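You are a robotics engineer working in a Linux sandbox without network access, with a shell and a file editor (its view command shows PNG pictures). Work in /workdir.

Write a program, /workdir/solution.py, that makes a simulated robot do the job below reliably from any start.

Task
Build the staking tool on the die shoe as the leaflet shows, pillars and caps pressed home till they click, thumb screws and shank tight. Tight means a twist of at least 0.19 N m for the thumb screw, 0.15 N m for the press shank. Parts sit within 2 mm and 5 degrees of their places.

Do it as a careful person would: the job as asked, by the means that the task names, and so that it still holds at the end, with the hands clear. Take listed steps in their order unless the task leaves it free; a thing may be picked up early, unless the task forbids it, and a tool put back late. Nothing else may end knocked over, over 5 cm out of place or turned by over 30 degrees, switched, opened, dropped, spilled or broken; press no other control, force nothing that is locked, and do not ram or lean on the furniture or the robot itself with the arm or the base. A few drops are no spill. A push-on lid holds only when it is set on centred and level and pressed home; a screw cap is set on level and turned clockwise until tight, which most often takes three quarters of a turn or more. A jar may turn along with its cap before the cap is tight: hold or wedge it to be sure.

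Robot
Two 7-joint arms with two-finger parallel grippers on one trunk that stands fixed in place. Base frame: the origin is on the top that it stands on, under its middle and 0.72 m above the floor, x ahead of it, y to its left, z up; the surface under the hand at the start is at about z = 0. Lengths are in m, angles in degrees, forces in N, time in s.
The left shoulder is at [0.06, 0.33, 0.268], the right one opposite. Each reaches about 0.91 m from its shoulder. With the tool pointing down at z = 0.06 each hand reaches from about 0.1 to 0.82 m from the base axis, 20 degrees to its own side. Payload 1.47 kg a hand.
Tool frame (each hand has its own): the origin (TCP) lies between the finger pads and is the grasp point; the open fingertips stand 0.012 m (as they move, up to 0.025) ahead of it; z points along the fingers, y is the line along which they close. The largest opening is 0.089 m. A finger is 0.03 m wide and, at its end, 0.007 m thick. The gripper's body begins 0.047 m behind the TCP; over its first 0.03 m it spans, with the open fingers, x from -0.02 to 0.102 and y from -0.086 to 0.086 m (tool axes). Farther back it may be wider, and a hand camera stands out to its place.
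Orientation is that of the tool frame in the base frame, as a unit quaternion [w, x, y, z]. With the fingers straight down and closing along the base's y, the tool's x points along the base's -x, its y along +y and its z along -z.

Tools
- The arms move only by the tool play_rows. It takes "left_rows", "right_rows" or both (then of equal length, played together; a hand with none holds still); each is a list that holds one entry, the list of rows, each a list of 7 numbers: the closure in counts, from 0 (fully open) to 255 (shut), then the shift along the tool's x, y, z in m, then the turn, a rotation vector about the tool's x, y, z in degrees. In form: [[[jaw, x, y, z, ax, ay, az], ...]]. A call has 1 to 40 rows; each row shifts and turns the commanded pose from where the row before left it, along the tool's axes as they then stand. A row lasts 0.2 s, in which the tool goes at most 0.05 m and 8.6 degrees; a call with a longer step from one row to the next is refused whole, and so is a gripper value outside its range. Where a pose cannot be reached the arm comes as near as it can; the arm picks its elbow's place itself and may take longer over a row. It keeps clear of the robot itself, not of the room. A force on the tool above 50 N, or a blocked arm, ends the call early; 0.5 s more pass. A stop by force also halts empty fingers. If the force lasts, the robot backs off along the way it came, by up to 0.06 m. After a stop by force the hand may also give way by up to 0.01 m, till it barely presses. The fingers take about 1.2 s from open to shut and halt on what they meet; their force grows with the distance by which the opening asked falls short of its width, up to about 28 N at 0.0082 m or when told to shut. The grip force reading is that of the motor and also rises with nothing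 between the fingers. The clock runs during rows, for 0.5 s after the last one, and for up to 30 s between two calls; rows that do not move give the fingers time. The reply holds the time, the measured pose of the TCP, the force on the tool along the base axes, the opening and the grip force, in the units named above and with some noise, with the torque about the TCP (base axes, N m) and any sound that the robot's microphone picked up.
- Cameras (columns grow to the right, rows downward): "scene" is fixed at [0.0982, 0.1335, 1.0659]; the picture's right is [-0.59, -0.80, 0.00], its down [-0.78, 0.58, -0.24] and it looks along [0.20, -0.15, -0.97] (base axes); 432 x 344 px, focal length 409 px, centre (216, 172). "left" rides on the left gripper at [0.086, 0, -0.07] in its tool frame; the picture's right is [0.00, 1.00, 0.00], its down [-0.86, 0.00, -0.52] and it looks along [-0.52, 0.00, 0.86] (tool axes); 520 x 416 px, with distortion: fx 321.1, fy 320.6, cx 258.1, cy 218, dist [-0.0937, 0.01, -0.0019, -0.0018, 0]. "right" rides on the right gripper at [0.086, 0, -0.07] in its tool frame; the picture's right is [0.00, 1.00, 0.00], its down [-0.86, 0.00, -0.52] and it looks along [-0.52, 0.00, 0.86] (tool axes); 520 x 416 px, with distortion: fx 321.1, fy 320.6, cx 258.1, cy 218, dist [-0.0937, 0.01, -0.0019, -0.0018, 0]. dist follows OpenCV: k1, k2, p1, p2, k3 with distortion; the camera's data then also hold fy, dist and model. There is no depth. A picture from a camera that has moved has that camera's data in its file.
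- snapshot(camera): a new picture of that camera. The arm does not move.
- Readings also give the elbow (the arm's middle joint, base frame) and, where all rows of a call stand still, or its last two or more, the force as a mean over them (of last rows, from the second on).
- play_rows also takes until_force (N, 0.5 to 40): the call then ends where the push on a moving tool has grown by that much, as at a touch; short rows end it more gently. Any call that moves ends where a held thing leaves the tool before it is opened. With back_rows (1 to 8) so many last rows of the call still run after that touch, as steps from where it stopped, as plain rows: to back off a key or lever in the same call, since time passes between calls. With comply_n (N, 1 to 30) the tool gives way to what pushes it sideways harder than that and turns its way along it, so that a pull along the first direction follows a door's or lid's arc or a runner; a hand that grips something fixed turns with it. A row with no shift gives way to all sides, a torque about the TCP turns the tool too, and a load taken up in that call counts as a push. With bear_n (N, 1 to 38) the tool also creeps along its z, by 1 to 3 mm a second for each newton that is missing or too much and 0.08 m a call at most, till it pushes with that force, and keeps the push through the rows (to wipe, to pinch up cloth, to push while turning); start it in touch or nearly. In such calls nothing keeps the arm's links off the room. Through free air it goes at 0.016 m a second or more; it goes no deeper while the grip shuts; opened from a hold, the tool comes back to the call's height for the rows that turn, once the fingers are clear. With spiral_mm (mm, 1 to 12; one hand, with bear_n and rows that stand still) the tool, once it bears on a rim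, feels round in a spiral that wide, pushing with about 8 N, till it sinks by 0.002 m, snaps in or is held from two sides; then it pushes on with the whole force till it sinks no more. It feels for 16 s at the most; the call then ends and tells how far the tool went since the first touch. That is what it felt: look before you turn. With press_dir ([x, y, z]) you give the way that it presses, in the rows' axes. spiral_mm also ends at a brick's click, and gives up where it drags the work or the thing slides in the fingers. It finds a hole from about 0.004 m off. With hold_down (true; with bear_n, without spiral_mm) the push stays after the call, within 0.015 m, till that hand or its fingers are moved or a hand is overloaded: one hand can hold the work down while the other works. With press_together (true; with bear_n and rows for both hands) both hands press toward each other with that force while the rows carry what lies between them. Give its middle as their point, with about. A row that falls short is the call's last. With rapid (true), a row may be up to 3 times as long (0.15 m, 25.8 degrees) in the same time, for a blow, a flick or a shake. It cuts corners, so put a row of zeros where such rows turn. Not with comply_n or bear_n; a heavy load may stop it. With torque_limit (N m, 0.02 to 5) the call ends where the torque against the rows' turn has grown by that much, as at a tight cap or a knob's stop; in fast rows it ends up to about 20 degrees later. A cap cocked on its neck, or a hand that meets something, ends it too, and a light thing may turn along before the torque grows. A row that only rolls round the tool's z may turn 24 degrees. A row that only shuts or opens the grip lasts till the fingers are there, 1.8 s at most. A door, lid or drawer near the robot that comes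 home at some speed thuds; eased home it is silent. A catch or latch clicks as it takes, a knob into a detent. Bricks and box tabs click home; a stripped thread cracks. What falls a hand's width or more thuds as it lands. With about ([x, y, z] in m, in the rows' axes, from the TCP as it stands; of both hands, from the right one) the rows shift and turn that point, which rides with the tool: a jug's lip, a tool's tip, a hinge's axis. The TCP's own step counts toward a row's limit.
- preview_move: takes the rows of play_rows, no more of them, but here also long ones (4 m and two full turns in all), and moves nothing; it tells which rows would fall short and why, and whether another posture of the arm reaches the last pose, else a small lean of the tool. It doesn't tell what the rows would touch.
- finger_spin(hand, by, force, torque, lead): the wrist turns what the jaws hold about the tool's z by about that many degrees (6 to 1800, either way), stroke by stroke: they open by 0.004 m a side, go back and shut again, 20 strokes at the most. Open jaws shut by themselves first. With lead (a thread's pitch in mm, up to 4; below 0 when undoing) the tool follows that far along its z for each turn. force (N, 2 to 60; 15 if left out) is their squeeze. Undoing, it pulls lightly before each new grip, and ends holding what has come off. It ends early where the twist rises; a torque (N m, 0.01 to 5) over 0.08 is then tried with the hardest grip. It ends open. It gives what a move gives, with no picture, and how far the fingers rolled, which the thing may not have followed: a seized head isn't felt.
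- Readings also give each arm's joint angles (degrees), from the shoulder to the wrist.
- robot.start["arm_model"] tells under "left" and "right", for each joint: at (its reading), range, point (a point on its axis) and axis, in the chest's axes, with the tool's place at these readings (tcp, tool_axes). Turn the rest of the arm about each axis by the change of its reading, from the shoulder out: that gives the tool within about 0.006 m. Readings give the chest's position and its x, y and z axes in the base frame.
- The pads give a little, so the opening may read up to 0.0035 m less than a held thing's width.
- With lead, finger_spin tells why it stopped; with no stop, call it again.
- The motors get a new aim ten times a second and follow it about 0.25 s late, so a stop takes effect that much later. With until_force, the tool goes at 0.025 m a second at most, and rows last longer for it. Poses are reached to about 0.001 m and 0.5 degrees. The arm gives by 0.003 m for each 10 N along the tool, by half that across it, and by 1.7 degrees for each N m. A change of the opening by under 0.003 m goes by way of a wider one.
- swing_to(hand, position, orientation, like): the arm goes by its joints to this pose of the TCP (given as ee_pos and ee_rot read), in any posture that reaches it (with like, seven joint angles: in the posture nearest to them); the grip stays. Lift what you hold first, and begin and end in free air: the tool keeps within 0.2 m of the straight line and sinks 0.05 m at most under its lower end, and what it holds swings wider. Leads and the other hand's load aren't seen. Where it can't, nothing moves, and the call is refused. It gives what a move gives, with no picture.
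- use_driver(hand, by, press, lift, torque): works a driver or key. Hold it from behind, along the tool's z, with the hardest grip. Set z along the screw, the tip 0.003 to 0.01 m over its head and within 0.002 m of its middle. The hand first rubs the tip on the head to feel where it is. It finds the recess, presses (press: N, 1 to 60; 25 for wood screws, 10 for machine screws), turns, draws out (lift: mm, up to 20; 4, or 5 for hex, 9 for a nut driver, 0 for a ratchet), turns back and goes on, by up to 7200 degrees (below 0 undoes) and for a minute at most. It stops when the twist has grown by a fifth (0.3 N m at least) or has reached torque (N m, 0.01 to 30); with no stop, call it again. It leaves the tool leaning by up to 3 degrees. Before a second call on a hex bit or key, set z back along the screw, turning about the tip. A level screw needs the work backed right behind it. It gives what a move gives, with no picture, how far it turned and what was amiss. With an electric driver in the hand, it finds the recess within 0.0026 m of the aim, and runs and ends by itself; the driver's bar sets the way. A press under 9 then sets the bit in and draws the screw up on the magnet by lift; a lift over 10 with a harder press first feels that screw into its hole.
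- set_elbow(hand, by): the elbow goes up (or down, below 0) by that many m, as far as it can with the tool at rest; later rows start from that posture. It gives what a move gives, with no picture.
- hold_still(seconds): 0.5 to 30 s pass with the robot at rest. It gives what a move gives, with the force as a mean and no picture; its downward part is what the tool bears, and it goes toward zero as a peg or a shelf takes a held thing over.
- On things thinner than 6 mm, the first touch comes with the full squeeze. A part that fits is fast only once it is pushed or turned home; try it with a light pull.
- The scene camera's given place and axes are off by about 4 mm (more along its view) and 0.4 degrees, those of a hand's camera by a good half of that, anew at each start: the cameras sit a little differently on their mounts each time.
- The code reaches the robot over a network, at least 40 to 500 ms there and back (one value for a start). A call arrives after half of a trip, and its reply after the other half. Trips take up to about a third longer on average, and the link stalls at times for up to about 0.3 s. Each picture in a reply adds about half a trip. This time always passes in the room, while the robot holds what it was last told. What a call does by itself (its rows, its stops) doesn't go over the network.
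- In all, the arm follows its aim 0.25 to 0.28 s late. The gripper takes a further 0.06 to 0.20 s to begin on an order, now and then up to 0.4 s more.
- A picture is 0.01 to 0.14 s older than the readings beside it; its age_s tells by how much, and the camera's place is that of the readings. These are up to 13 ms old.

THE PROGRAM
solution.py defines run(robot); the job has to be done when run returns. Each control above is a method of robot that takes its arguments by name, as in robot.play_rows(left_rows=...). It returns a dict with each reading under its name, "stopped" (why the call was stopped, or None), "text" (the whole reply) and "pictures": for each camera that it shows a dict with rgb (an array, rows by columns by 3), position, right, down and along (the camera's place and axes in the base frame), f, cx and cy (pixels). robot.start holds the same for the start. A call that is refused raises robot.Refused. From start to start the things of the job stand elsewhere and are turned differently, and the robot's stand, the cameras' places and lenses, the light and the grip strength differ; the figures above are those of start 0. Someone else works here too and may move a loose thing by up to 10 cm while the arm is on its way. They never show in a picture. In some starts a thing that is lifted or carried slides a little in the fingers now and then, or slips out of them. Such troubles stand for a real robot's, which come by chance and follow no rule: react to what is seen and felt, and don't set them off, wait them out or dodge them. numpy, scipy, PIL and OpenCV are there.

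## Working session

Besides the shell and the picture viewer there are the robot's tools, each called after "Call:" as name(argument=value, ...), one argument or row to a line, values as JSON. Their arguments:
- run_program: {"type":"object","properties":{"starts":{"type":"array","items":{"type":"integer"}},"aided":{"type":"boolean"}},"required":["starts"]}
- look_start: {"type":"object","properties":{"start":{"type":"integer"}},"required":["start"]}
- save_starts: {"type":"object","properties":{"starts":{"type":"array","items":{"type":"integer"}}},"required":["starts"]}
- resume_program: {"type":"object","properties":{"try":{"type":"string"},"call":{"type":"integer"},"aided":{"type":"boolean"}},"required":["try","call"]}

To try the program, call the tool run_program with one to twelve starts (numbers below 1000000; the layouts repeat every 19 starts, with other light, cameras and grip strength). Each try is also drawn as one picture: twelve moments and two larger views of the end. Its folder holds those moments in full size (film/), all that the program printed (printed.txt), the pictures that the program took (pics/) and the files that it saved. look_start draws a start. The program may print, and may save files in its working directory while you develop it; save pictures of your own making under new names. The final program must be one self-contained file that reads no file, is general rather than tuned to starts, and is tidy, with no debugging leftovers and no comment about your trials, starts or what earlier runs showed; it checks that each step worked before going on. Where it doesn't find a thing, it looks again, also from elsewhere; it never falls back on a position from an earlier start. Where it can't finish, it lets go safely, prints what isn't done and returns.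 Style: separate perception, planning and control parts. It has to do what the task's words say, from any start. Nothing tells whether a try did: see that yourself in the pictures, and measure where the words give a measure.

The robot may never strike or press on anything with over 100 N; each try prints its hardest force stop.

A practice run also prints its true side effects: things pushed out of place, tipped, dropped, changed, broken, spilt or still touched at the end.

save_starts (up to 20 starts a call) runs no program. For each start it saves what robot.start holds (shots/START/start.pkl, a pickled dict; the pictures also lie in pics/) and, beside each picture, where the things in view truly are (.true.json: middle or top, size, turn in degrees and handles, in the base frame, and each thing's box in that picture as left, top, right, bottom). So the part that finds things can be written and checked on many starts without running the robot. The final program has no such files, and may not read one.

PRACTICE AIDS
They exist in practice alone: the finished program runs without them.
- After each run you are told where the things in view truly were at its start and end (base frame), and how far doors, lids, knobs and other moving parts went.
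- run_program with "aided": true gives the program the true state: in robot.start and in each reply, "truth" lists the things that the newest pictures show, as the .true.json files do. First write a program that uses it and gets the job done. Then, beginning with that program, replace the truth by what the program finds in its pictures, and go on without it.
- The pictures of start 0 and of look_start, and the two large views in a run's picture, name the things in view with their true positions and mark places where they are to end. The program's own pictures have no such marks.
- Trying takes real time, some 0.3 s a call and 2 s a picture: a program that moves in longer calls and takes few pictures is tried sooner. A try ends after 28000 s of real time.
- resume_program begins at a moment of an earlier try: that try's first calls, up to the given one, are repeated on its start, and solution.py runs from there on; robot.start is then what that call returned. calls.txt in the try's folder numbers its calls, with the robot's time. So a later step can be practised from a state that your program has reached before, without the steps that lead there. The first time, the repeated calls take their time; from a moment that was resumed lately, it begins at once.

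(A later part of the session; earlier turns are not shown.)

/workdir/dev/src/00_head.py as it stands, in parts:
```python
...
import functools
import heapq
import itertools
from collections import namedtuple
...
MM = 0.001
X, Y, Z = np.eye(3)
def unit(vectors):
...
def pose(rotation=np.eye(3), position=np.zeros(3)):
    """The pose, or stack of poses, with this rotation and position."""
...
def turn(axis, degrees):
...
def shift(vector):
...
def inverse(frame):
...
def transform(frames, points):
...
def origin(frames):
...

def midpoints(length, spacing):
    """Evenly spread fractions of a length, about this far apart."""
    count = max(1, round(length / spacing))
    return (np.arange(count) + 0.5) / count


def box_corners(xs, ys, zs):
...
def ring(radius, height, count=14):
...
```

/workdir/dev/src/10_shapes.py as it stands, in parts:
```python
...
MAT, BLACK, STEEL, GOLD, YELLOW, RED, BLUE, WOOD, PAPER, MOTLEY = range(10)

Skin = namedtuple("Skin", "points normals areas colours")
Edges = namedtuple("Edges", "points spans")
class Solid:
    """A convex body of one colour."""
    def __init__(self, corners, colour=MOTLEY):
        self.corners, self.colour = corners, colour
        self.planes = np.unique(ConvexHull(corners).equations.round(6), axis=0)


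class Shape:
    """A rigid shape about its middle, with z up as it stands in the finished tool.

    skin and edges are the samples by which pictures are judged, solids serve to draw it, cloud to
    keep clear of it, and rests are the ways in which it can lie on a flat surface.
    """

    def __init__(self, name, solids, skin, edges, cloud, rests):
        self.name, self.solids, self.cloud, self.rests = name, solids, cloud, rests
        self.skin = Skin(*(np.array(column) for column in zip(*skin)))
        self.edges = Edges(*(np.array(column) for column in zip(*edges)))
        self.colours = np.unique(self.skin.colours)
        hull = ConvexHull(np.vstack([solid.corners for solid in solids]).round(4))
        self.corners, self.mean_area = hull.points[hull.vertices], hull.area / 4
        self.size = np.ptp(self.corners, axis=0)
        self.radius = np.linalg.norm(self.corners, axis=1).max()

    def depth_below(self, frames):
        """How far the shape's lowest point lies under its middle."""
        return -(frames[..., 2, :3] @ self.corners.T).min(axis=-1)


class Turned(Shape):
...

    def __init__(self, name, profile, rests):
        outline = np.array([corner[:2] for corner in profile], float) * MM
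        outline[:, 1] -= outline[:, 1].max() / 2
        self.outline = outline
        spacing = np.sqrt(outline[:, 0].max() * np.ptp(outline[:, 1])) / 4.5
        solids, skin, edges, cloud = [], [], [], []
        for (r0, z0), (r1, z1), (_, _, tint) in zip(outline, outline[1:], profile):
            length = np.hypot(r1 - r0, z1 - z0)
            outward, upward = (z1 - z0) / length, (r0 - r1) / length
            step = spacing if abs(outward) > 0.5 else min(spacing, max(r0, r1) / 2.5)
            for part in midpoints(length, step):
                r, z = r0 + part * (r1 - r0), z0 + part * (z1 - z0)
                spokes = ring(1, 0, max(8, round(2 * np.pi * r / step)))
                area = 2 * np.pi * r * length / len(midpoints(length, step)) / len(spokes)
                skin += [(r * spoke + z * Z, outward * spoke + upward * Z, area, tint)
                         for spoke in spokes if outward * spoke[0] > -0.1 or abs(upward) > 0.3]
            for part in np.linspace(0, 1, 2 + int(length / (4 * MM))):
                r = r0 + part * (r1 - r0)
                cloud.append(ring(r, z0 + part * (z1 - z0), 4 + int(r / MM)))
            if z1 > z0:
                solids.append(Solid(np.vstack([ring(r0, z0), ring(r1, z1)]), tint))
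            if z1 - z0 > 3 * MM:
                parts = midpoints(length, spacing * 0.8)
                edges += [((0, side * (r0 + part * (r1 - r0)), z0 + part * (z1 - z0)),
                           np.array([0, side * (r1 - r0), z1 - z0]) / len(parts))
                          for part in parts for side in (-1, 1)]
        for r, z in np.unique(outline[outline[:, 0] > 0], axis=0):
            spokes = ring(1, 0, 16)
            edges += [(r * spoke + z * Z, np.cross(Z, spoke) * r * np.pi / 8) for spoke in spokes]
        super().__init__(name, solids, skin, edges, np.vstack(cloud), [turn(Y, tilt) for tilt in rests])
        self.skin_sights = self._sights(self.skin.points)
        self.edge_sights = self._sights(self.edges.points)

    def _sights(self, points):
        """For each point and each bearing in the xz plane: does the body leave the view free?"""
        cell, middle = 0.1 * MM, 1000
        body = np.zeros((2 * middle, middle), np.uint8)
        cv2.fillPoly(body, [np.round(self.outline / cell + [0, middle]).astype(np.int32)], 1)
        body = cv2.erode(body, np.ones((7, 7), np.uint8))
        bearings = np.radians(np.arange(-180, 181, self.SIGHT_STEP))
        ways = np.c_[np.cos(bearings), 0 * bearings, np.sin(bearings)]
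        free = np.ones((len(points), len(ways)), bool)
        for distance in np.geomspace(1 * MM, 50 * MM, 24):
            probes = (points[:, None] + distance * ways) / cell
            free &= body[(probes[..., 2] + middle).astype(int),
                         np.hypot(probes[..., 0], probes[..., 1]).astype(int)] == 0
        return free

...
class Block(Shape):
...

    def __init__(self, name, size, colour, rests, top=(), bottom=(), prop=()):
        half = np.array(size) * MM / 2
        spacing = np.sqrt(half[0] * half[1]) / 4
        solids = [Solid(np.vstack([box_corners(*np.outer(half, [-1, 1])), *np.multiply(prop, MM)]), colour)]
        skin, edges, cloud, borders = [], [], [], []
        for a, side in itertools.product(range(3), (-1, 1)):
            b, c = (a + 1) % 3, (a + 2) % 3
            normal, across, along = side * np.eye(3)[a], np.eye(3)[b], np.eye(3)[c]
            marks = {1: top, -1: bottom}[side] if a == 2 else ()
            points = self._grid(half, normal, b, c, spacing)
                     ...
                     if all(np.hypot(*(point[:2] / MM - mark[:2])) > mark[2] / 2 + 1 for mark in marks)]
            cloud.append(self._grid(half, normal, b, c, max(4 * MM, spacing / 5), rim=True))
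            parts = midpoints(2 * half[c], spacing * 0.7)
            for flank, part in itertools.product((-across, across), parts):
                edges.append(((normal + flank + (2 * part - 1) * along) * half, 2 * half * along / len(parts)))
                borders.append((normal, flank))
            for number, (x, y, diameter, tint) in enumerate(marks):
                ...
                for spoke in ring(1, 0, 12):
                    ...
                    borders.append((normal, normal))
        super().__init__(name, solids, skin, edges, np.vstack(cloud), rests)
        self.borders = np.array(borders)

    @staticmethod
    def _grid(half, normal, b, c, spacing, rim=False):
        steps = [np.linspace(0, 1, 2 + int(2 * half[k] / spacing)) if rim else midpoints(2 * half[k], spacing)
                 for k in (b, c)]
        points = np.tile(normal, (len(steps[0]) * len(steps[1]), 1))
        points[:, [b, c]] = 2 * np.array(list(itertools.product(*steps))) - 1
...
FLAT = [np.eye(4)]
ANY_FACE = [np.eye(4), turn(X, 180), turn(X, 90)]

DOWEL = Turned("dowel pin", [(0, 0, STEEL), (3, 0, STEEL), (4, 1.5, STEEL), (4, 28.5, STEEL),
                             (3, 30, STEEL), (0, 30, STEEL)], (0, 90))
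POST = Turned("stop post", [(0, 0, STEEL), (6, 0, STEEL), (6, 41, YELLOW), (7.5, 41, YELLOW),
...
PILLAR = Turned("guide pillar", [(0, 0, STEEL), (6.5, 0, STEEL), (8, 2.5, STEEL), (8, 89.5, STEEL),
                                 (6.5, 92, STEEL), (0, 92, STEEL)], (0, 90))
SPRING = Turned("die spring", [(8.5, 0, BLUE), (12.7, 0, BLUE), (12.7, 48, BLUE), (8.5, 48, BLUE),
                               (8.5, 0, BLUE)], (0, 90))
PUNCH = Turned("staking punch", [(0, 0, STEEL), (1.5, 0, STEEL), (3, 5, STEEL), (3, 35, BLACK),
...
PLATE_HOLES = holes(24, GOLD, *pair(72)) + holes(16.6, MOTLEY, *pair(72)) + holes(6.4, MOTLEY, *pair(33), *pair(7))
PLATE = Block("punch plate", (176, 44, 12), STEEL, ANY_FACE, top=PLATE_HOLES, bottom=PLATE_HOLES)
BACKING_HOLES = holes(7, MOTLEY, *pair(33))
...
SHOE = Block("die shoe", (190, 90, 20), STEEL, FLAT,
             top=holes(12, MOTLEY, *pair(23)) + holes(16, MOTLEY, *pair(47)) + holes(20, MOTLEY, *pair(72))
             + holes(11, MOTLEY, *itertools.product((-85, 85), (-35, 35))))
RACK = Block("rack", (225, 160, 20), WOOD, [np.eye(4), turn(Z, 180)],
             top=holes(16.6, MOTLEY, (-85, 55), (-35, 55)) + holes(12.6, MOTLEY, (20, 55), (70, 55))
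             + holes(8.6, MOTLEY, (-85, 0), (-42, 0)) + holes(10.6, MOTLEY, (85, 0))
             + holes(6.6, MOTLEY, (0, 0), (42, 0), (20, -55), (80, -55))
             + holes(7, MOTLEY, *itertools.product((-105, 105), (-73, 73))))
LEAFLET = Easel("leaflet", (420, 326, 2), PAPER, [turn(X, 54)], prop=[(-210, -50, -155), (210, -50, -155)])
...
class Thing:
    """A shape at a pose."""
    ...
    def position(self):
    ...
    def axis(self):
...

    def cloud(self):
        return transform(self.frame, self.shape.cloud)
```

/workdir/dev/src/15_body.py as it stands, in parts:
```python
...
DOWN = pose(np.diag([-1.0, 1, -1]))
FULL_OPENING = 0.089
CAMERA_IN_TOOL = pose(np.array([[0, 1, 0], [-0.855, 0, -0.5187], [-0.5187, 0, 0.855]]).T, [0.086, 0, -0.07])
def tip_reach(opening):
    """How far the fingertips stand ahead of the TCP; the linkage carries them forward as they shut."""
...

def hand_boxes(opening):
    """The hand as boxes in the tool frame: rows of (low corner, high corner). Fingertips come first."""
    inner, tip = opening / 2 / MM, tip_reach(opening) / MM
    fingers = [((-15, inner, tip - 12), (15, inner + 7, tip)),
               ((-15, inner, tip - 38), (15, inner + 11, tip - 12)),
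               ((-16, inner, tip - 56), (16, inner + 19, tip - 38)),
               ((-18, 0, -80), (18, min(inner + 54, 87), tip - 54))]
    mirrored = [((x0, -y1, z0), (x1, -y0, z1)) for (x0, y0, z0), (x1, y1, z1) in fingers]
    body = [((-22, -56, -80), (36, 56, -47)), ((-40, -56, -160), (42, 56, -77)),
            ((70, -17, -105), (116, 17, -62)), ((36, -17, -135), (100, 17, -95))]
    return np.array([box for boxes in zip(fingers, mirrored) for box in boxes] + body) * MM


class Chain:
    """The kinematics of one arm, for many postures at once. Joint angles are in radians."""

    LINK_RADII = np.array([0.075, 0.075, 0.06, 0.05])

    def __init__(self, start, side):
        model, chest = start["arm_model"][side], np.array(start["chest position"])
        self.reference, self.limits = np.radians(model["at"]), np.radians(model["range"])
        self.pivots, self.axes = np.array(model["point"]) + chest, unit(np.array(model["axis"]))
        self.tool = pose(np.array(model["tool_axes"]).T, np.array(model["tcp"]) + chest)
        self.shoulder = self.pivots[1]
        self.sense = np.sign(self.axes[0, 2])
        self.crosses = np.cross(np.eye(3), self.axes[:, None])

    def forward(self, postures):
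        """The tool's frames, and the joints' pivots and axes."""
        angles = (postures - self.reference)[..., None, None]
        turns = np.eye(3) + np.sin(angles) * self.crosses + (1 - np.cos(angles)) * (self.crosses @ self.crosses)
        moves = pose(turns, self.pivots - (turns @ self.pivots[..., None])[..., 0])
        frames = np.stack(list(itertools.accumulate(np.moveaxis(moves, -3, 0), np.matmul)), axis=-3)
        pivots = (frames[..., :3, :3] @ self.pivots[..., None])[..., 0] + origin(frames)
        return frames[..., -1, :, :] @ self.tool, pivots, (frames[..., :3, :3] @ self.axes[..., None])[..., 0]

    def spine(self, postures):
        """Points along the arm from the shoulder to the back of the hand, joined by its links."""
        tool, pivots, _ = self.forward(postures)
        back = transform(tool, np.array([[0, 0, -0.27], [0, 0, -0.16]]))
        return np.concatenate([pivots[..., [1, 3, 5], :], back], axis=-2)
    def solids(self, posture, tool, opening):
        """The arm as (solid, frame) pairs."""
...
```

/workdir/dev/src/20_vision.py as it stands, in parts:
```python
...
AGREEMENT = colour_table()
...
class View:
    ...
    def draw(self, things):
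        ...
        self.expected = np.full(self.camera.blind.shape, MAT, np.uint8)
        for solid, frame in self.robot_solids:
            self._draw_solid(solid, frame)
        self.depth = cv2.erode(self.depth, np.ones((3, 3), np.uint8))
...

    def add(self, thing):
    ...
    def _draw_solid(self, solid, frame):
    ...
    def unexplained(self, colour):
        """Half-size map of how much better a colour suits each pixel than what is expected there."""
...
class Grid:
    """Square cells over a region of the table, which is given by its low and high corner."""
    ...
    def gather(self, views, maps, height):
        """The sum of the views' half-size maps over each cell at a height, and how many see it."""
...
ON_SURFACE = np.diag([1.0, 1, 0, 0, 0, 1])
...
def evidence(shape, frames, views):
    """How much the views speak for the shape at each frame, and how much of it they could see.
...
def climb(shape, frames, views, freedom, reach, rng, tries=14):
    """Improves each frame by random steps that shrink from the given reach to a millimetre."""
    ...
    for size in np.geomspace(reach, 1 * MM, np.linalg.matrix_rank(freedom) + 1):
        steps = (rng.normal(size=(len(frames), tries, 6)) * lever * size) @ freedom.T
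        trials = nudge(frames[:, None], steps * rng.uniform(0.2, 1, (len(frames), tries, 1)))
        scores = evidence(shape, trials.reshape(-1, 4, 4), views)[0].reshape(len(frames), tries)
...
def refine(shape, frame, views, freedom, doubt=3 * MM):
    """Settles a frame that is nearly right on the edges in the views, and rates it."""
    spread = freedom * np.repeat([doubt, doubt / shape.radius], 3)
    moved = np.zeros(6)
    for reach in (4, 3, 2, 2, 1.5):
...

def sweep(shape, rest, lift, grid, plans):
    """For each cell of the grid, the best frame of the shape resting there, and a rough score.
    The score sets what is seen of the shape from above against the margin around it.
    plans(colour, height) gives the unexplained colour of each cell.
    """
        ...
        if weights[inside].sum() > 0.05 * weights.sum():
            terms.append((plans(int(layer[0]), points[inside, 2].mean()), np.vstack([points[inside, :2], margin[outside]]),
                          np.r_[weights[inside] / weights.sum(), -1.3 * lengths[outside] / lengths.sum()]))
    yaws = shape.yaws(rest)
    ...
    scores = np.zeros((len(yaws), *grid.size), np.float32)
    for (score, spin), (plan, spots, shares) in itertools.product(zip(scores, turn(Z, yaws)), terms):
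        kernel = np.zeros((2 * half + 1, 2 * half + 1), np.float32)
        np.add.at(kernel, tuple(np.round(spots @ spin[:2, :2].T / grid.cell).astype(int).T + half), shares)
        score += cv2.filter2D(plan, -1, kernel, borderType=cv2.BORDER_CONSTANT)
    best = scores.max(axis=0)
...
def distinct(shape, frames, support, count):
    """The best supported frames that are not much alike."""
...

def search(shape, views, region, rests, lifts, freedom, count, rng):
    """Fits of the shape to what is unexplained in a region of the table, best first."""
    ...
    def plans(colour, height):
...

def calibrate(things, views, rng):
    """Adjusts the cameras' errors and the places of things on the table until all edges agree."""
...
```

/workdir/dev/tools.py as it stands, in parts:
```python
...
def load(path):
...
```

```bash
cd /workdir; cp -r dev/src dev/src_v0; python - <<'E'
import re
def sub(path, old, new, n=1):
    t=open(path).read(); assert t.count(old)>=1,(path,old); open(path,'w').write(t.replace(old,new) if n==0 else t.replace(old,new,n))
h='dev/src/00_head.py'
sub(h,'import heapq\n','')
sub(h,'''def midpoints(''','''def around(point, reach):
    """The square region of the table about a point, as its low and high corner."""
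    return np.array([point[:2] - reach, point[:2] + reach])


def midpoints(''')
s='dev/src/10_shapes.py'
sub(s,'''        self.planes = np.unique(ConvexHull(corners).equations.round(6), axis=0)
''','''        self.planes = np.unique(ConvexHull(corners).equations.round(6), axis=0)

    def depth_of(self, points):
        """How far inside it each point lies."""
        return -(points @ self.planes[:, :3].T + self.planes[:, 3]).max(axis=1)

    def cloud(self, spacing):
        """Points on its surface, about this far apart."""
        low, high = self.corners.min(axis=0), self.corners.max(axis=0)
        steps = [np.linspace(a, b, 2 + int((b - a) / spacing)) for a, b in zip(low, high)]
        points = np.stack(np.meshgrid(*steps), axis=-1).reshape(-1, 3)
        heights = points @ self.planes[:, :3].T + self.planes[:, 3]
        points = points - heights.max(axis=1)[:, None] * self.planes[heights.argmax(axis=1), :3]
        return points[(np.abs(heights.max(axis=1)) < 0.6 * spacing) & (self.depth_of(points) > -MM)]
''')
sub(s,'''    skin and edges are the samples by which pictures are judged, solids serve to draw it, cloud to
    keep clear of it, and rests are the ways in which it can lie on a flat surface.
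    """

    def __init__(self, name, solids, skin, edges, cloud, rests):
        self.name, self.solids, self.cloud, self.rests = name, solids, cloud, rests
''','''    skin and edges are the samples by which pictures are judged, solids serve to draw it, and cloud to
    keep clear of it. flank is what a finger can press on along y, as rows of (x, z, half width).
    rests are the ways in which it can lie on a flat surface, and twins the turns that leave it alike.
    """

    def __init__(self, name, solids, skin, edges, cloud, flank, volumes, rests, reversible):
        self.name, self.solids, self.cloud, self.flank, self.rests = name, solids, cloud, flank, rests
        self.twins = np.array([np.eye(4), turn(Z, 180)] + [turn(X, 180), turn(Y, 180)] * reversible)
        self.weight = STEEL_WEIGHT * volumes.sum()
        self.balance = np.average(flank[:, :2], axis=0, weights=volumes)
''')
sub(s,'''Skin = namedtuple''','''STEEL_WEIGHT = 77000

Skin = namedtuple''')
sub(s,'''    def __init__(self, name, profile, rests):
''','''    def __init__(self, name, profile, rests, reversible=False):
''')
sub(s,'''        self.outline = outline
''','')
sub(s,'''        solids, skin, edges, cloud = [], [], [], []
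''','''        solids, skin, edges, cloud, flank = [], [], [], [], []
''')
sub(s,'''ring(r1, z1)]), tint))
''','''ring(r1, z1)]), tint))
                flank += [(0, z0 + part * (z1 - z0), r0 + part * (r1 - r0)) for part in midpoints(z1 - z0, MM)]
''')
sub(s,'''        super().__init__(name, solids, skin, edges, np.vstack(cloud), [turn(Y, tilt) for tilt in rests])
        self.skin_sights = self._sights(self.skin.points)
        self.edge_sights = self._sights(self.edges.points)

    def _sights(self, points):''','''        flank = np.array(flank)
        super().__init__(name, solids, skin, edges, np.vstack(cloud), flank, np.pi * flank[:, 2] ** 2 * MM,
                         [turn(Y, tilt) for tilt in rests], reversible)
        self.skin_sights = self._sights(outline, self.skin.points)
        self.edge_sights = self._sights(outline, self.edges.points)

    def _sights(self, outline, points):''')
sub(s,'np.round(self.outline / cell','np.round(outline / cell')
sub(s,'''    def __init__(self, name, size, colour, rests, top=(), bottom=(), prop=()):
''','''    def __init__(self, name, size, colour, rests, top=(), bottom=(), prop=(), reversible=False):
''')
sub(s,'''        skin, edges, cloud, borders = [], [], [], []
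''','''        skin, edges, borders = [], [], []
''')
sub(s,'''            cloud.append(self._grid(half, normal, b, c, max(4 * MM, spacing / 5), rim=True))
''','')
sub(s,'''            for flank, part in itertools.product((-across, across), parts):
                edges.append(((normal + flank + (2 * part - 1) * along) * half, 2 * half * along / len(parts)))
                borders.append((normal, flank))''','''            for brink, part in itertools.product((-across, across), parts):
                edges.append(((normal + brink + (2 * part - 1) * along) * half, 2 * half * along / len(parts)))
                borders.append((normal, brink))''')
sub(s,'''        super().__init__(name, solids, skin, edges, np.vstack(cloud), rests)
        self.borders = np.array(borders)

    @staticmethod
    def _grid(half, normal, b, c, spacing, rim=False):
        steps = [np.linspace(0, 1, 2 + int(2 * half[k] / spacing)) if rim else midpoints(2 * half[k], spacing)
                 for k in (b, c)]
''','''        flank = self._grid(half, Y, 0, 2, 2 * MM)[:, [0, 2, 1]]
        super().__init__(name, solids, skin, edges, solids[0].cloud(max(4 * MM, spacing / 5)), flank,
                         np.full(len(flank), 8 * half.prod() / len(flank)), rests, reversible)
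        self.borders = np.array(borders)

    @staticmethod
    def _grid(half, normal, b, c, spacing):
        steps = [midpoints(2 * half[k], spacing) for k in (b, c)]
''')
sub(s,"(3, 30, STEEL), (0, 30, STEEL)], (0, 90))","(3, 30, STEEL), (0, 30, STEEL)], (0, 90), reversible=True)")
sub(s,"(6.5, 92, STEEL), (0, 92, STEEL)], (0, 90))","(6.5, 92, STEEL), (0, 92, STEEL)], (0, 90), reversible=True)")
sub(s,"(8.5, 0, BLUE)], (0, 90))","(8.5, 0, BLUE)], (0, 90), reversible=True)")
sub(s,'STEEL, ANY_FACE, top=PLATE_HOLES, bottom=PLATE_HOLES)','STEEL, FLAT, top=PLATE_HOLES, bottom=PLATE_HOLES, reversible=True)')
sub(s,'''ANY_FACE = [np.eye(4), turn(X, 180), turn(X, 90)]''','''ANY_FACE = [np.eye(4), turn(X, 180), turn(X, 90), turn(Y, 90)]''')
sub(s,'''    def cloud(self):
        return transform(self.frame, self.shape.cloud)
''','''    def cloud(self):
        return transform(self.frame, self.shape.cloud)

    def bounds(self):
        corners = transform(self.frame, self.shape.corners)
        return np.array([corners.min(axis=0), corners.max(axis=0)])

    def overlaps(self, other):
        """Whether a good share of it lies inside the other thing."""
        points = transform(inverse(other.frame) @ self.frame, 0.8 * self.shape.cloud)
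        return np.mean(np.max([solid.depth_of(points) for solid in other.shape.solids], axis=0) > 0) > 0.2
''')

b='dev/src/15_body.py'
t=open(b).read()
t=t[:t.index('def hand_boxes')]+'''def hand_boxes(opening):
    """The hand as boxes in the tool frame, rows of (low corner, high corner), from the fingertips back.

    The hand is alike on both sides of its xz plane, so one finger stands for both.
    """
    inner, tip = opening / 2 / MM, tip_reach(opening) / MM
    return np.array([((-15, inner, tip - 12), (15, inner + 7, tip)),
                     ((-15, inner, tip - 38), (15, inner + 11, tip - 12)),
                     ((-16, inner, tip - 56), (16, inner + 19, tip - 38)),
                     ((-18, -inner, -80), (18, min(inner + 54, 87), tip - 54)),
                     ((-22, -56, -80), (36, 56, -47)), ((-40, -56, -160), (42, 56, -77)),
                     ((70, -17, -105), (116, 17, -62)), ((36, -17, -135), (100, 17, -95))]) * MM


def hand_corners(boxes):
    """The corners of each box, and of its mirror image."""
    corners = np.array([box_corners(*box.T) for box in boxes])
    return np.concatenate([corners, corners * [1, -1, 1]])


def trunk_solids(shoulders):
    """The columns under the shoulders, and the foot and bracket of the post between them."""
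    columns = [np.vstack([ring(0.069, 0), ring(0.069, shoulder[2] + 0.05)]) + shoulder * [1, 1, 0]
               for shoulder in shoulders]
    post = [np.vstack([ring(0.058, 0), ring(0.058, 0.06)]), box_corners((-0.1, 0.065), (-0.028, 0.028), (0.06, 0.105))]
    return [Solid(corners) for corners in columns + post]


class Chain:
    """The kinematics of one arm, for many postures at once. Joint angles are in radians."""

    LINK_RADII = np.array([0.075, 0.07, 0.055, 0.05])
    AGILITY = np.array([1, 1, 0.35, 1, 1, 1, 1])

    def __init__(self, start, side):
        model, chest = start["arm_model"][side], np.array(start["chest position"])
        self.reference, self.limits = np.radians(model["at"]), np.radians(model["range"])
        self.pivots, self.axes = np.array(model["point"]) + chest, unit(np.array(model["axis"]))
        self.tool = pose(np.array(model["tool_axes"]).T, np.array(model["tcp"]) + chest)
        self.shoulder = self.pivots[1]
        self.crosses = np.cross(np.eye(3), self.axes[:, None])

    def forward(self, postures):
        """The tool's frames, and the joints' pivots and axes."""
        angles = (postures - self.reference)[..., None, None]
        turns = np.eye(3) + np.sin(angles) * self.crosses + (1 - np.cos(angles)) * (self.crosses @ self.crosses)
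        moves = pose(turns, self.pivots - (turns @ self.pivots[..., None])[..., 0])
        frames = np.stack(list(itertools.accumulate(np.moveaxis(moves, -3, 0), np.matmul)), axis=-3)
        pivots = (frames[..., :3, :3] @ self.pivots[..., None])[..., 0] + origin(frames)
        return frames[..., -1, :, :] @ self.tool, pivots, (frames[..., :3, :3] @ self.axes[..., None])[..., 0]

    def upright(self, frames):
        """Elbow-up postures that face the frames, from which to solve for them."""
        heading = transform(frames, -0.25 * Z[None])[:, 0] - self.shoulder
        postures = np.tile([0, 0, 0, 2, 0, 1.14, 0], (len(frames), 1))
        postures[:, 0] = np.arctan2(heading[:, 1], heading[:, 0]) * np.sign(self.axes[0, 2])
        tools, _, axes = self.forward(postures)
        error = Rotation.from_matrix(frames[:, :3, :3] @ np.swapaxes(tools[:, :3, :3], 1, 2)).as_quat(canonical=True)
        postures[:, 6] = 2 * np.arctan2((error[:, :3] * axes[:, 6]).sum(axis=1), error[:, 3])
        return postures

    def solve(self, frames, postures):
        """Postures near the given ones that bring the tool to the frames, and whether they do."""
        for _ in range(30):
            tools, pivots, axes = self.forward(postures)
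            turns = Rotation.from_matrix(frames[:, :3, :3] @ np.swapaxes(tools[:, :3, :3], 1, 2)).as_rotvec()
            misses = np.c_[origin(frames) - origin(tools), 0.3 * turns]
            if np.abs(misses).max() < 0.2 * MM:
                break
            slopes = np.dstack([np.cross(axes, origin(tools)[:, None] - pivots), 0.3 * axes]) * self.AGILITY[:, None]
            normal = np.swapaxes(slopes, 1, 2) @ slopes + 1e-4 * np.eye(6)
            steps = (slopes @ np.linalg.solve(normal, misses[..., None]))[..., 0] * self.AGILITY
            postures = postures + steps / np.maximum(1, np.abs(steps).max(axis=1, keepdims=True) / 0.25)
        return (postures + np.pi) % (2 * np.pi) - np.pi, np.abs(misses).max(axis=1) < MM

    def spine(self, postures):
        """Points along the arm from the shoulder to the back of the hand, joined by its links."""
        tool, pivots, _ = self.forward(postures)
        back = transform(tool, np.array([[0, 0, -0.26], [0, 0, -0.16]]))
        return np.concatenate([pivots[..., [1, 3, 5], :], back], axis=-2)

    def links(self, posture):
        """The arm as solids."""
        ball = np.vstack([np.eye(3), -np.eye(3), unit(box_corners(*[(-1, 1)] * 3))])
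        spine = self.spine(posture)
        return [Solid(np.vstack([a + radius * ball, b + radius * ball]))
                for a, b, radius in zip(spine, spine[1:], self.LINK_RADII)]
'''
open(b,'w').write(t)

v='dev/src/20_vision.py'
sub(v,'''        for solid, frame in self.robot_solids:
            self._draw_solid(solid, frame)''','''        for solid in self.robot_solids:
            self._draw_solid(solid, np.eye(4))''')
sub(v,'''        steps = (rng.normal(size=(len(frames), tries, 6)) * lever * size) @ freedom.T
''','''        steps = (rng.normal(size=(len(frames), tries, 6)) @ freedom.T) * lever * size
''')
sub(v,'''    spread = freedom * np.repeat([doubt, doubt / shape.radius], 3)
''','''    spread = freedom * np.repeat([doubt, doubt / shape.radius], 3)[:, None]
''')
t=open(v).read()
a=t.index('def search('); z=t.index('def calibrate')
t=t[:a]+'''def search(shape, views, surfaces, rests, freedom, count, rng):
    """Fits of the shape to what is unexplained on some surfaces, (region, height) each. Best first."""
    cell = np.clip(shape.radius / 14, 2 * MM, 8 * MM)
    maps = {colour: [view.unexplained(colour) for view in views] for colour in shape.colours}
    found = []
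    for region, lift in surfaces:
        grid = Grid(region, cell)

        @functools.cache
        def plan(colour, layer):
            total, number = grid.gather(views, maps[colour], layer * cell)
            return np.maximum(total / (number + 0.3), 0)

        found += [sweep(shape, rest, lift, grid, plan) for rest in rests]
    frames = distinct(shape, *map(np.concatenate, zip(*found)), 20 + 10 * count)
    for keep, reach in ((4 + 3 * count, 2 * cell), (2 + 2 * count, cell)):
        if len(frames):
            frames = distinct(shape, frames, 9 + evidence(shape, frames, views)[0], keep)
            frames = climb(shape, frames, views, freedom, reach, rng)
    return sorted((refine(shape, frame, views, freedom) for frame in frames), key=lambda fit: -fit.merit)


'''+t[z:]
open(v,'w').write(t)
sub(v,'def sweep(shape, rest, lift, grid, plans):','def sweep(shape, rest, lift, grid, plan):')
sub(v,'    plans(colour, height) gives the unexplained colour of each cell.','    plan(colour, layer) gives the unexplained colour of each cell, so many cells above the table.')
sub(v,'''            terms.append((plans(int(layer[0]), points[inside, 2].mean()), np.vstack([points[inside, :2], margin[outside]]),
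''','''            terms.append((plan(int(layer[0]), round(points[inside, 2].mean() / grid.cell)),
                          np.vstack([points[inside, :2], margin[outside]]),
''')
sub(v,'for (score, spin), (plan, spots, shares) in','for (score, spin), (colours, spots, shares) in')
sub(v,'cv2.filter2D(plan, -1','cv2.filter2D(colours, -1')
E
cat > dev/src/25_scene.py <<'E'



# ==================================================================================================
# Perception: what is on the table
# ==================================================================================================

TABLE = np.array([(0.02, -0.66), (0.68, 0.66)])
ROOM = np.array([(0.1, -1.1), (0.9, 1.1)])
HOLE_DEPTH = 16 * MM
CONVINCING = 0.3


class Clutter:
    """The cells above the table that are filled by things of no known shape."""

    LAYERS = np.arange(4, 64, 8) * MM

    def __init__(self):
        self.grid = Grid(TABLE, 4 * MM)
        self.full = np.zeros((len(self.LAYERS), *self.grid.size), bool)

    def update(self, views):
        mats = [AGREEMENT[MAT].take(view.codes[::2, ::2]) for view in views]
        bare = [np.float32(mat > 0.6) for mat in mats]
        strange = [cv2.erode(np.float32((mat < 0.3) & (view.expected == MAT)), None) for mat, view in zip(mats, views)]
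        for full, height in zip(self.full, self.LAYERS):
            against, seen = self.grid.gather(views, bare, height)
            votes = self.grid.gather(views, strange, height)[0]
            full[:] = np.where(seen >= 2, (votes > 1.5) & (against < 0.3 * votes), full & (against < 0.5))

    def cloud(self):
        stacks = np.logical_and.accumulate(self.full)
        return np.vstack([self.grid.points(np.argwhere(full), height) for full, height in zip(stacks, self.LAYERS)])


class Scene:
    """The fixtures, the loose parts, the parts built into the tool, and the clutter among them."""

    def __init__(self):
        self.fixtures, self.loose, self.built = [], [], []
        self.phantoms = []
        self.clutter = Clutter()
        self.rng = np.random.default_rng(0)

    def things(self):
        return self.fixtures + self.built + self.loose

    def all_of(self, *shapes):
        return [thing for thing in self.things() if thing.shape in shapes]

    def draw(self, views, without=()):
        for view in views:
            view.draw([thing for thing in self.things() if thing not in without])

    def find_fixtures(self, views):
        """Looks for the leaflets, the rack and the die shoe."""
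        self.fixtures = []
        for shape, region in ((LEAFLET, ROOM), (LEAFLET, ROOM), (RACK, TABLE), (SHOE, TABLE)):
            self.draw(views)
            fits = search(shape, views, [(region, 0)], shape.rests, ON_SURFACE, 1, self.rng)
            if fits and fits[0].quality > CONVINCING:
                self.fixtures.append(Thing(shape, fits[0].frame))

    def calibrate(self, views):
        """Settles the cameras' errors, together with the places of the flat things that they show."""
        marks = [thing for thing in self.things() if isinstance(thing.shape, Block) and thing.axis[2] > 0.99]
        self.draw(views, without=marks)
        calibrate(marks, views, self.rng)

    def take_stock(self, views, wanted, region):
        """Looks in the region for the wanted parts, a count for each shape, that aren't yet known."""
        self.draw(views)
        for shape, total in wanted.items():
            missing = total - len(self.all_of(shape))
            for fit in self._search(shape, views, region, missing) if missing > 0 else ():
                part = Thing(shape, fit.frame)
                others = self.built + self.loose + [thing for thing in self.phantoms if thing.shape is shape]
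                if len(self.all_of(shape)) < total and not any(part.overlaps(other) for other in others):
                    self.loose.append(part)
                    for view in views:
                        view.add(part)

    def review(self, views):
        """Forgets the loose parts that these views show to be gone."""
        self.draw(views, without=self.loose)
        for part in list(self.loose):
            support, cover = evidence(part.shape, part.frame[None], views)
            if cover > 0.8 and support < 0 and refine(part.shape, part.frame, views, ON_SURFACE).quality < 0.1:
                self.loose.remove(part)

    def update_clutter(self, views):
        self.draw(views)
        self.clutter.update(views)

    def relocate(self, part, views):
        """Finds a loose part anew in close views. Returns how far it has moved, or None if it is gone."""
        self.loose.remove(part)
        self.review(views)
        self.draw(views)
        fits = self._search(part.shape, views, around(part.position, 0.13), 1)
        if not fits:
            self.phantoms.append(part)
            return None
        moved = np.linalg.norm(origin(fits[0].frame) - part.position)
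        part.frame = fits[0].frame
        self.loose = [other for other in self.loose if not other.overlaps(part)] + [part]
        return moved

    def _search(self, shape, views, region, count):
        """Convincing fits on the table and on what stands in the region, with a bias for usual poses."""
        surfaces = [(region, 0)]
        for base in self.fixtures + self.built:
            low, high = base.bounds()
            part = np.array([np.maximum(low[:2], region[0]), np.minimum(high[:2], region[1])])
            if type(base.shape) is Block and (part[1] - part[0] > 0.02).all():
                surfaces += [(part, high[2])] + [(part, high[2] - HOLE_DEPTH)] * (base in self.fixtures)
        fits = search(shape, views, surfaces, shape.rests, ON_SURFACE, count, self.rng)
        return sorted((fit for fit in fits if fit.quality > CONVINCING and fit.merit > 0.25),
                      key=lambda fit: -fit.merit * (0.85 if fit.frame[2, 2] < -0.9 else 1))

    def settle(self, thing, views, freedom, reach):
        """The best fit of a thing near where it is thought to be. It stays there unless that fits worse."""
        self.draw(views, without=[thing])
        start = climb(thing.shape, np.array([thing.frame] * 2), views, freedom, reach, self.rng)
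        fits = [refine(thing.shape, frame, views, freedom, reach / 2) for frame in (thing.frame, *start)]
        return max(fits, key=lambda fit: fit.merit + 0.08 * (fit is fits[0]))


def slip_freedom(part, tool, opening):
    """The ways in which a held part may have moved: it sags between the pads and swivels in them."""
    closing = tool[:3, 1]
    sag = unit(Z - closing * closing[2])
    pinch = transform(tool, (tip_reach(opening) - 6 * MM) * Z[None])[0]
    swivel = np.r_[np.cross(closing, part.position - pinch) / part.shape.radius, closing]
    slight = [np.r_[np.cross(closing, sag), 0, 0, 0], np.r_[closing, 0, 0, 0]]
    return np.column_stack([np.r_[sag, 0, 0, 0], 0.5 * swivel, *np.multiply(slight, 0.15), np.zeros((6, 2))])
E
cat > dev/src/30_plan.py <<'E'



# ==================================================================================================
# Planning: grips
# ==================================================================================================

PAD_HALF_WIDTH, PAD_LENGTH = 14 * MM, 36 * MM
PAD_FRICTION = 12.0
ALL_AROUND = np.arange(0, 360, 15)

# Where a part is to go: its frame, the turns about the vertical that are as good, the height of the
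# surface around it, from how far above it may be let go, and whether it has to be held along its axis.
Berth = namedtuple("Berth", "frame yaws deck leeway axial")

# A way to hold a part: the tool in the part's frame, the part's width there, which of its twin frames
# it takes in the berth, and how far above that the fingers are clear of the deck.
Grip = namedtuple("Grip", "cost tool width twin drop")


def shortage(value, enough):
    """A cost that is 0 while the value is enough, and 1 where it is down to nothing."""
    return np.maximum(1 - value / enough, 0) ** 2


def pinch_frames(part):
    """The part's frame, spun in each way that leaves it alike and its y axis about level. Most level first."""
    if isinstance(part.shape, Block):
        frames = part.frame @ part.shape.twins[:2]
    else:
        level = np.degrees(np.arctan2(part.frame[2, 1], part.frame[2, 0]))
        frames = part.frame @ turn(Z, ALL_AROUND + (level if abs(part.axis[2]) < 0.9999 else 0))
    return frames[np.abs(frames[:, 2, 1]) < 0.55]


def grips_at_lean(shape, lying, berth, lean):
    """Grips with the tool turned this far from the part's axis, for the part lying in the given frame."""
    turned = turn(Y, lean) @ DOWN
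    twin = min(shape.twins, key=lambda twin: (berth.frame @ twin @ turned)[2, 2].round(3))
    stands = np.array([lying, berth.frame @ twin])
    leans = np.degrees(np.arccos(np.clip(-(stands @ turned)[:, 2, 2], -1, 1)))
    if leans.max() > 95 or (berth.axial and leans[1] > 1):
        return []
    axes = turned[np.ix_([0, 2], [0, 2])]
    flank, halves = shape.flank[:, :2] @ axes, shape.flank[:, 2]
    offsets = [0] if berth.axial else np.arange(-30, 31, 2) * MM
    depths = np.arange(max(flank[:, 1].min(), -45 * MM), min(flank[:, 1].max(), 20 * MM) + 8 * MM, 0.7 * MM)
    tips = np.array(list(itertools.product(offsets, depths)))
    corners = np.array([[tips[:, 0] + side * 15 * MM, 0 * tips[:, 0], tips[:, 1]] for side in (-1, 1)]).swapaxes(1, 2)
    floors = lying[2, 3] - shape.depth_below(lying), berth.deck
    spare = [transform(stand @ turned, corners)[..., 2].min(axis=0) - floor for stand, floor in zip(stands, floors)]
    drops = np.maximum(2.5 * MM - spare[1], 0)
    keep = (spare[0] > 0.4 * MM) & (drops <= berth.leeway + MM)
    tips, spare, drops = tips[keep], spare[0][keep], np.minimum(drops[keep], berth.leeway)

    behind = tips[:, 1:] - flank[:, 1]
    inside = np.minimum(PAD_HALF_WIDTH - np.abs(flank[:, 0] - tips[:, :1]), np.minimum(behind, PAD_LENGTH - behind))
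    widest = ((inside > -2 * MM) * halves).max(axis=1, initial=0)
    touch = (inside > 0) & (halves > widest[:, None] - 0.6 * MM)
    shares = touch / np.maximum(touch.sum(axis=1, keepdims=True), 1)
    centres, bite = shares @ flank, (inside * touch).max(axis=1, initial=0)
    extent = np.sqrt(12 * np.maximum(shares @ (flank ** 2).sum(axis=1) - (centres ** 2).sum(axis=1), 1e-12))
    arms = shape.balance @ axes - centres
    lever = np.max([np.abs(arms @ (stand @ turned)[2, [2, 0]] - 2 * arms[:, 1] * (stand @ turned)[2, 0])
                    for stand in stands], axis=0)
    strain = shape.weight * lever / (PAD_FRICTION * extent / 4)
    costs = (((leans / 50) ** 2).sum() + 4 * shortage(extent, 14 * MM) + 3 * shortage(bite, 10 * MM) + 4 * strain ** 2
             + 0.5 * ((centres[:, 0] - tips[:, 0]) / PAD_HALF_WIDTH) ** 2 + 0.4 * shortage(spare, 4 * MM)
             + drops / 0.02 + (tips[:, 1] - flank[:, 1].min()) / 0.1)
    costs[(extent < 4 * MM) | (bite < 1.5 * MM) | (strain > 0.8)] = np.inf
    order = np.argsort(costs)[:np.isfinite(costs).sum()]
    order = order[np.unique(np.round(tips[order] / (8 * MM, 5 * MM)), axis=0, return_index=True)[1]]
    return [Grip(costs[k], turned @ shift([tips[k, 0], 0, tips[k, 1] - tip_reach(2 * widest[k])]), 2 * widest[k],
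                 twin, drops[k]) for k in order]


def grips(shape, lying, berth):
    """The grips that suit both where a part lies and its berth, best first."""
    found = [grip for lean in range(-180, 180, 15) for grip in grips_at_lean(shape, lying, berth, lean)]
    return (grip for grip in sorted(found, key=lambda grip: grip.cost)
            if gaps(grip.tool[None], hand_boxes(grip.width)[3:], shape.cloud)[0] > 5 * MM)


# ==================================================================================================
# Planning: poses and paths
# ==================================================================================================

FAR = 0.03
BOX_MARGINS = np.array([0, 1, 2, 5, 5, 5, 6, 6])[:, None, None] * np.array([[-MM], [MM]])
FINGER_GAPS = {7 * MM: 0, 4 * MM: 0.5, 2 * MM: 1.5}
HAND_HEIGHT, LOAD_HEIGHT, BLIND_HEIGHT = 0.11, 0.075, 0.32

Reach = namedtuple("Reach", "cost side frame posture opening")
Transfer = namedtuple("Transfer", "cost pick place grip drop")


def gaps(frames, boxes, points):
    """For each frame, how far the points stay from the boxes and their mirror images, up to FAR."""
    extremes = transform(frames, hand_corners(boxes).reshape(-1, 3)).reshape(-1, 3)
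    points = points[((points > extremes.min(axis=0) - FAR) & (points < extremes.max(axis=0) + FAR)).all(axis=1)]
    x, y, z = np.moveaxis(np.float32((points - origin(frames)[:, None]) @ frames[:, :3, :3]), 2, 0).copy()
    y = np.abs(y)
    least = np.full(len(frames), FAR)
    for (x0, y0, z0), (x1, y1, z1) in np.float32(boxes):
        beyond = functools.reduce(np.maximum, (x0 - x, x - x1, y0 - y, y - y1, z0 - z, z - z1))
        least = np.minimum(least, beyond.min(axis=1, initial=FAR))
    return least


def lowest(frames, boxes):
    return transform(frames, hand_corners(boxes).reshape(-1, 3))[..., 2].min(axis=-1)


class Surroundings:
    """What there is to keep clear of: firm things, loose parts, clutter, the table and the wall."""

    def __init__(self, scene, trunk, without=None):
        def cloud(things):
            return np.vstack([np.zeros((0, 3))] + [thing.cloud() for thing in things if thing is not without])

        self.firm = np.vstack([trunk, cloud(scene.fixtures + scene.built)])
        self.loose, self.clutter = cloud(scene.loose), scene.clutter.cloud()
        if without is not None:
            self.clutter = self.clutter[cKDTree(without.cloud()).query(self.clutter)[0] > 6 * MM]
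        self.tree = cKDTree(np.vstack([self.firm, self.loose]))
        self.wall = max([leaflet.bounds()[1, 0] for leaflet in scene.all_of(LEAFLET)], default=np.inf)

    def hand_costs(self, frames, boxes, enough):
        """The cost of having the hand at each frame, which is nil where it has enough room."""
        corners = transform(frames, hand_corners(boxes).reshape(-1, 3))
        costs = np.full(len(frames), np.inf)
        inside = np.flatnonzero((corners[..., 2] > 0.2 * MM).all(axis=1) & (corners[..., 0] < self.wall).all(axis=1))
        if len(inside):
            firm, loose, clutter = (gaps(frames[inside], boxes, points) for points in (self.firm, self.loose, self.clutter))
            costs[inside] = (2 * shortage(firm, enough) + 3 * shortage(loose, enough) + 2 * shortage(clutter, enough)
                             + np.where(firm < 0.3 * MM, np.inf, 0) + 4 * (loose < 0))
        return costs


class Planner:
    """Chooses arms, poses and paths."""

    def __init__(self, chains, scene):
        self.chains, self.scene = chains, scene
        self.trunk = np.vstack([solid.cloud(7 * MM) for solid in trunk_solids(chain.shoulder for chain in chains.values())])
        self.parks = {side: self._park(side) for side in chains}
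        self.parked_arms = {side: cKDTree(np.vstack([link.cloud(0.02) for link in chains[other].links(self.parks[other].posture)]))
                            for side, other in itertools.permutations(chains)}
        self.failed = []

    def _park(self, side):
        chain = self.chains[side]
        outward = np.sign(chain.shoulder[1])
        frame = shift(chain.shoulder + [0.16, 0.37 * outward, 0.08]) @ turn(Z, 150 * outward) @ DOWN
        return Reach(0, side, frame, chain.solve(frame[None], chain.upright(frame[None]))[0][0], FULL_OPENING)

    def _arm_costs(self, side, postures, surroundings):
        """The cost of each posture for coming near a joint's limit, the robot itself or the room."""
        chain = self.chains[side]
        slack = np.degrees(np.minimum(postures - chain.limits[:, 0], chain.limits[:, 1] - postures))
        spine = chain.spine(postures)[:, 1:]
        points = spine[:, :-1] + np.linspace(0, 1, 7)[:, None, None, None] * np.diff(spine, axis=1)
        distances = [tree.query(points, distance_upper_bound=0.12)[0] for tree in (surroundings.tree, self.parked_arms[side])]
        room = np.min(distances + [points[..., 2], surroundings.wall - points[..., 0]], axis=(0, 1)) - chain.LINK_RADII[1:]
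        aside = np.linalg.norm((spine[:, 1:] - chain.shoulder)[..., :2], axis=2).min(axis=1)
        room = np.minimum(room.min(axis=1), aside - 0.13)
        costs = (2 * shortage(slack, 25).sum(axis=1) + 2 * shortage(np.abs(postures[:, 5]), 0.45) + 3 * shortage(room, 0.05)
                 + 0.05 * (postures[:, [2, 4, 6]] ** 2).sum(axis=1) + 0.3 * np.maximum(postures[:, 1], 0) ** 2)
        return np.where((slack.min(axis=1) < 3) | (room < 3 * MM), np.inf, costs)

    def _best_reach(self, side, frames, costs, openings, surroundings, start=None):
        """The cheapest of these frames for an arm, with its way from a start posture counted, if any."""
        keep = np.argsort(costs)[:min(np.isfinite(costs).sum(), 48)]
        if not len(keep):
            return Reach(np.inf, side, None, None, None)
        frames, chain = frames[keep], self.chains[side]
        postures, solved = chain.solve(frames, chain.upright(frames))
        costs = np.where(solved, costs[keep] + self._arm_costs(side, postures, surroundings), np.inf)
        if start is not None:
            costs += 0.15 * np.abs(postures - start).max(axis=1)
        for failed in self.failed:
            if failed.side == side:
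                costs += 3 * (np.abs(frames - failed.frame)[:, :3] < [0.3, 0.3, 0.3, 0.02]).all(axis=(1, 2))
        best = costs.argmin()
        return Reach(costs[best], side, frames[best], postures[best], np.broadcast_to(openings, keep.max() + 1)[keep[best]]
                     if np.isscalar(openings) else openings[keep[best]])

    @staticmethod
    def _finger_costs(frames, width, surroundings):
        """The cost of standing at each frame with the fingers open about this width, and that opening."""
        costs, openings = np.full(len(frames), np.inf), np.zeros(len(frames))
        for gap, penalty in FINGER_GAPS.items():
            if costs.min() > penalty + 0.3:
                boxes = hand_boxes(width + 2 * gap) + BOX_MARGINS
                boxes[0, 0, 1], boxes[0, 1, 2] = width / 2, tip_reach(width)
                trial = penalty + surroundings.hand_costs(frames, boxes, 6 * MM)
                costs, openings = np.minimum(trial, costs), np.where(trial < costs, width + 2 * gap, openings)
        return costs, openings

    def _places(self, berth, grip, shape, surroundings):
        """The tool's frames for letting go in the berth, their costs and openings, and their heights above it."""
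        drops = np.unique(np.minimum(grip.drop + np.array([0, 5, 10]) * MM, berth.leeway))
        yaws, drops = np.array(list(itertools.product(berth.yaws, drops))).T
        frames = shift(origin(berth.frame) + np.outer(drops, Z)) @ turn(Z, yaws) @ pose(berth.frame[:3, :3]) @ grip.twin @ grip.tool
        costs, openings = self._finger_costs(frames, shape.size[1], surroundings)
        return frames, costs + (drops - grip.drop) / 0.02, openings

    def transfer(self, part, berth, active):
        """The best way to take a part to a berth, or None. The arm that is active is slightly preferred."""
        surroundings, pinches = Surroundings(self.scene, self.trunk, without=part), pinch_frames(part)
        best = Transfer(np.inf, None, None, None, None)
        for grip in itertools.islice(grips(part.shape, pinches[0], berth), 120) if len(pinches) else ():
            if grip.cost + 0.8 > best.cost:
                break
            picks = pinches @ grip.tool
            costs, openings = self._finger_costs(picks, part.shape.size[1], surroundings)
            costs += 4 * picks[:, 2, 1] ** 2
            if grip.cost + costs.min() + 0.3 > best.cost or np.isinf(costs.min()):
                continue
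            places = self._places(berth, grip, part.shape, surroundings)
            for side in self.chains:
                pick = self._best_reach(side, picks, costs, openings, surroundings)
                if grip.cost + pick.cost + places[1].min() < best.cost:
                    place = self._best_reach(side, *places, surroundings, start=pick.posture)
                    cost = grip.cost + pick.cost + place.cost + 0.2 * (side != active)
                    if cost < best.cost:
                        drop = (place.frame @ inverse(grip.tool))[2, 3] - berth.frame[2, 3]
                        best = Transfer(cost, pick, place, grip, drop)
        return best if best.pick else None

    def free_berths(self, shape, rest, near):
        """Berths on the open mat for a shape at this rest, the roomiest and nearest first."""
        surroundings, grid = Surroundings(self.scene, self.trunk), Grid([(0.24, -0.5), (0.48, 0.5)], 0.02)
        spots = grid.points(np.argwhere(np.ones(grid.size)), 0)
        obstacles = np.vstack([surroundings.firm, surroundings.loose, surroundings.clutter])
        room = cKDTree(obstacles[:, :2]).query(spots[:, :2])[0]
        costs = 6 * shortage(room, 0.08 + shape.size[0] / 2) + np.linalg.norm(spots[:, :2] - near[:2], axis=1)
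        for _ in range(3):
            spot = spots[costs.argmin()]
            costs[np.linalg.norm(spots - spot, axis=1) < 0.1] = np.inf
            yield Berth(shift(spot + shape.depth_below(rest) * Z) @ rest, ALL_AROUND, 0, 0, False)

    def above(self, thing, reach, opening, postures):
        """A reach straight down onto a thing, with the fingertips this far below its top."""
        surroundings = Surroundings(self.scene, self.trunk, without=thing)
        height = thing.bounds()[1, 2] - reach + tip_reach(opening)
        frames = shift([*thing.position[:2], height]) @ turn(Z, ALL_AROUND) @ DOWN
        costs = surroundings.hand_costs(frames, hand_boxes(opening) + BOX_MARGINS, 6 * MM)
        return self._either_arm(frames, costs, opening, surroundings, postures)

    def _either_arm(self, frames, costs, opening, surroundings, postures):
        reaches = [self._best_reach(side, frames, costs, np.full(len(frames), opening), surroundings, posture)
                   for side, posture in postures.items()]
        best = min(reaches, key=lambda reach: reach.cost)
        return best if np.isfinite(best.cost) else None

    def view(self, point, distance, tilt, postures, seen_from=()):
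        """A reach from which a camera looks at a point, about this far from the vertical, or None.

        postures holds the arms that may be used. Directions from which it was seen already are avoided.
        """
        surroundings = Surroundings(self.scene, self.trunk)
        yaws, leans, distances = np.array(list(itertools.product(
            ALL_AROUND[::2], (-15, 0, 15, 31, 46), (distance, distance + 0.07)))).T
        cameras = shift(point) @ turn(Z, yaws) @ turn(Y, -leans) @ DOWN @ pose(CAMERA_IN_TOOL[:3, :3]) @ shift(np.outer(-distances, Z))
        frames, sights = cameras @ inverse(CAMERA_IN_TOOL), -cameras[:, :3, 2]
        boxes = hand_boxes(FULL_OPENING) + BOX_MARGINS
        rays = point + np.multiply.outer(np.arange(0.04, distance, 0.008), sights)
        hidden = (surroundings.tree.query(rays, distance_upper_bound=0.012)[0] < 0.012).any(axis=0)
        costs = (((np.degrees(np.arccos(sights[:, 2].clip(-1, 1))) - tilt) / 20) ** 2 + 12 * (distances - distance) + 3 * hidden
                 + sum(3 * shortage(np.linalg.norm(sights - unit(eye - point), axis=1), 0.9) for eye in seen_from))
        costs[lowest(frames, boxes) < HAND_HEIGHT - 0.01] = np.inf
        costs += surroundings.hand_costs(frames, boxes, 0.02)
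        return self._either_arm(frames, costs, FULL_OPENING, surroundings, postures)

    def route(self, start, goal, load=None):
        """Reaches through which to swing from above one pose to above another, or None.

        load is the thing in the hand, placed in the tool's frame.
        """
        surroundings, chain = Surroundings(self.scene, self.trunk), self.chains[start.side]
        boxes = hand_boxes(goal.opening) + BOX_MARGINS
        floor = BLIND_HEIGHT if not self.scene.fixtures else LOAD_HEIGHT if load else HAND_HEIGHT
        if load:
            low, high = load.bounds()
            boxes = np.concatenate([boxes, [[low, np.maximum(high, -low * Y + high * (1 - Y))]]])
        hops = np.ceil((np.abs(goal.posture - start.posture) / np.radians([50] * 6 + [130])).max())
        best, least = None, np.inf
        for rise, tuck in sorted(itertools.product(np.arange(0, 0.26, 0.025), (0, 0.08, 0.16)), key=sum):
            if 8 * (rise + tuck) >= least:
                break
            keys = np.linspace(start.posture, goal.posture, 1 + int(max(hops, 3 if tuck else 1)))
            frames = chain.forward(keys)[0]
            frames[0], frames[-1] = start.frame, goal.frame
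            frames[1:-1, :2, 3] -= tuck * unit(frames[1:-1, :2, 3] - chain.shoulder[:2])
            frames[:, 2, 3] += np.maximum(floor + rise - lowest(frames, boxes), 0)
            keys, solved = chain.solve(frames, keys)
            path = np.concatenate([np.linspace(a, b, 2 + int(np.abs(b - a).max() / 0.05)) for a, b in zip(keys, keys[1:])])
            tools = chain.forward(path)[0]
            if not solved.all() or lowest(tools, boxes).min() < floor - 0.015:
                continue
            cost = (8 * (rise + tuck) + 4 * surroundings.hand_costs(tools, boxes, 0.018).max()
                    + 0.3 * self._arm_costs(start.side, path, surroundings).max())
            if cost < least:
                best, least = [goal._replace(frame=frame, posture=key) for frame, key in zip(frames, keys)], cost
        return best
E
```

```text
(no output)
```

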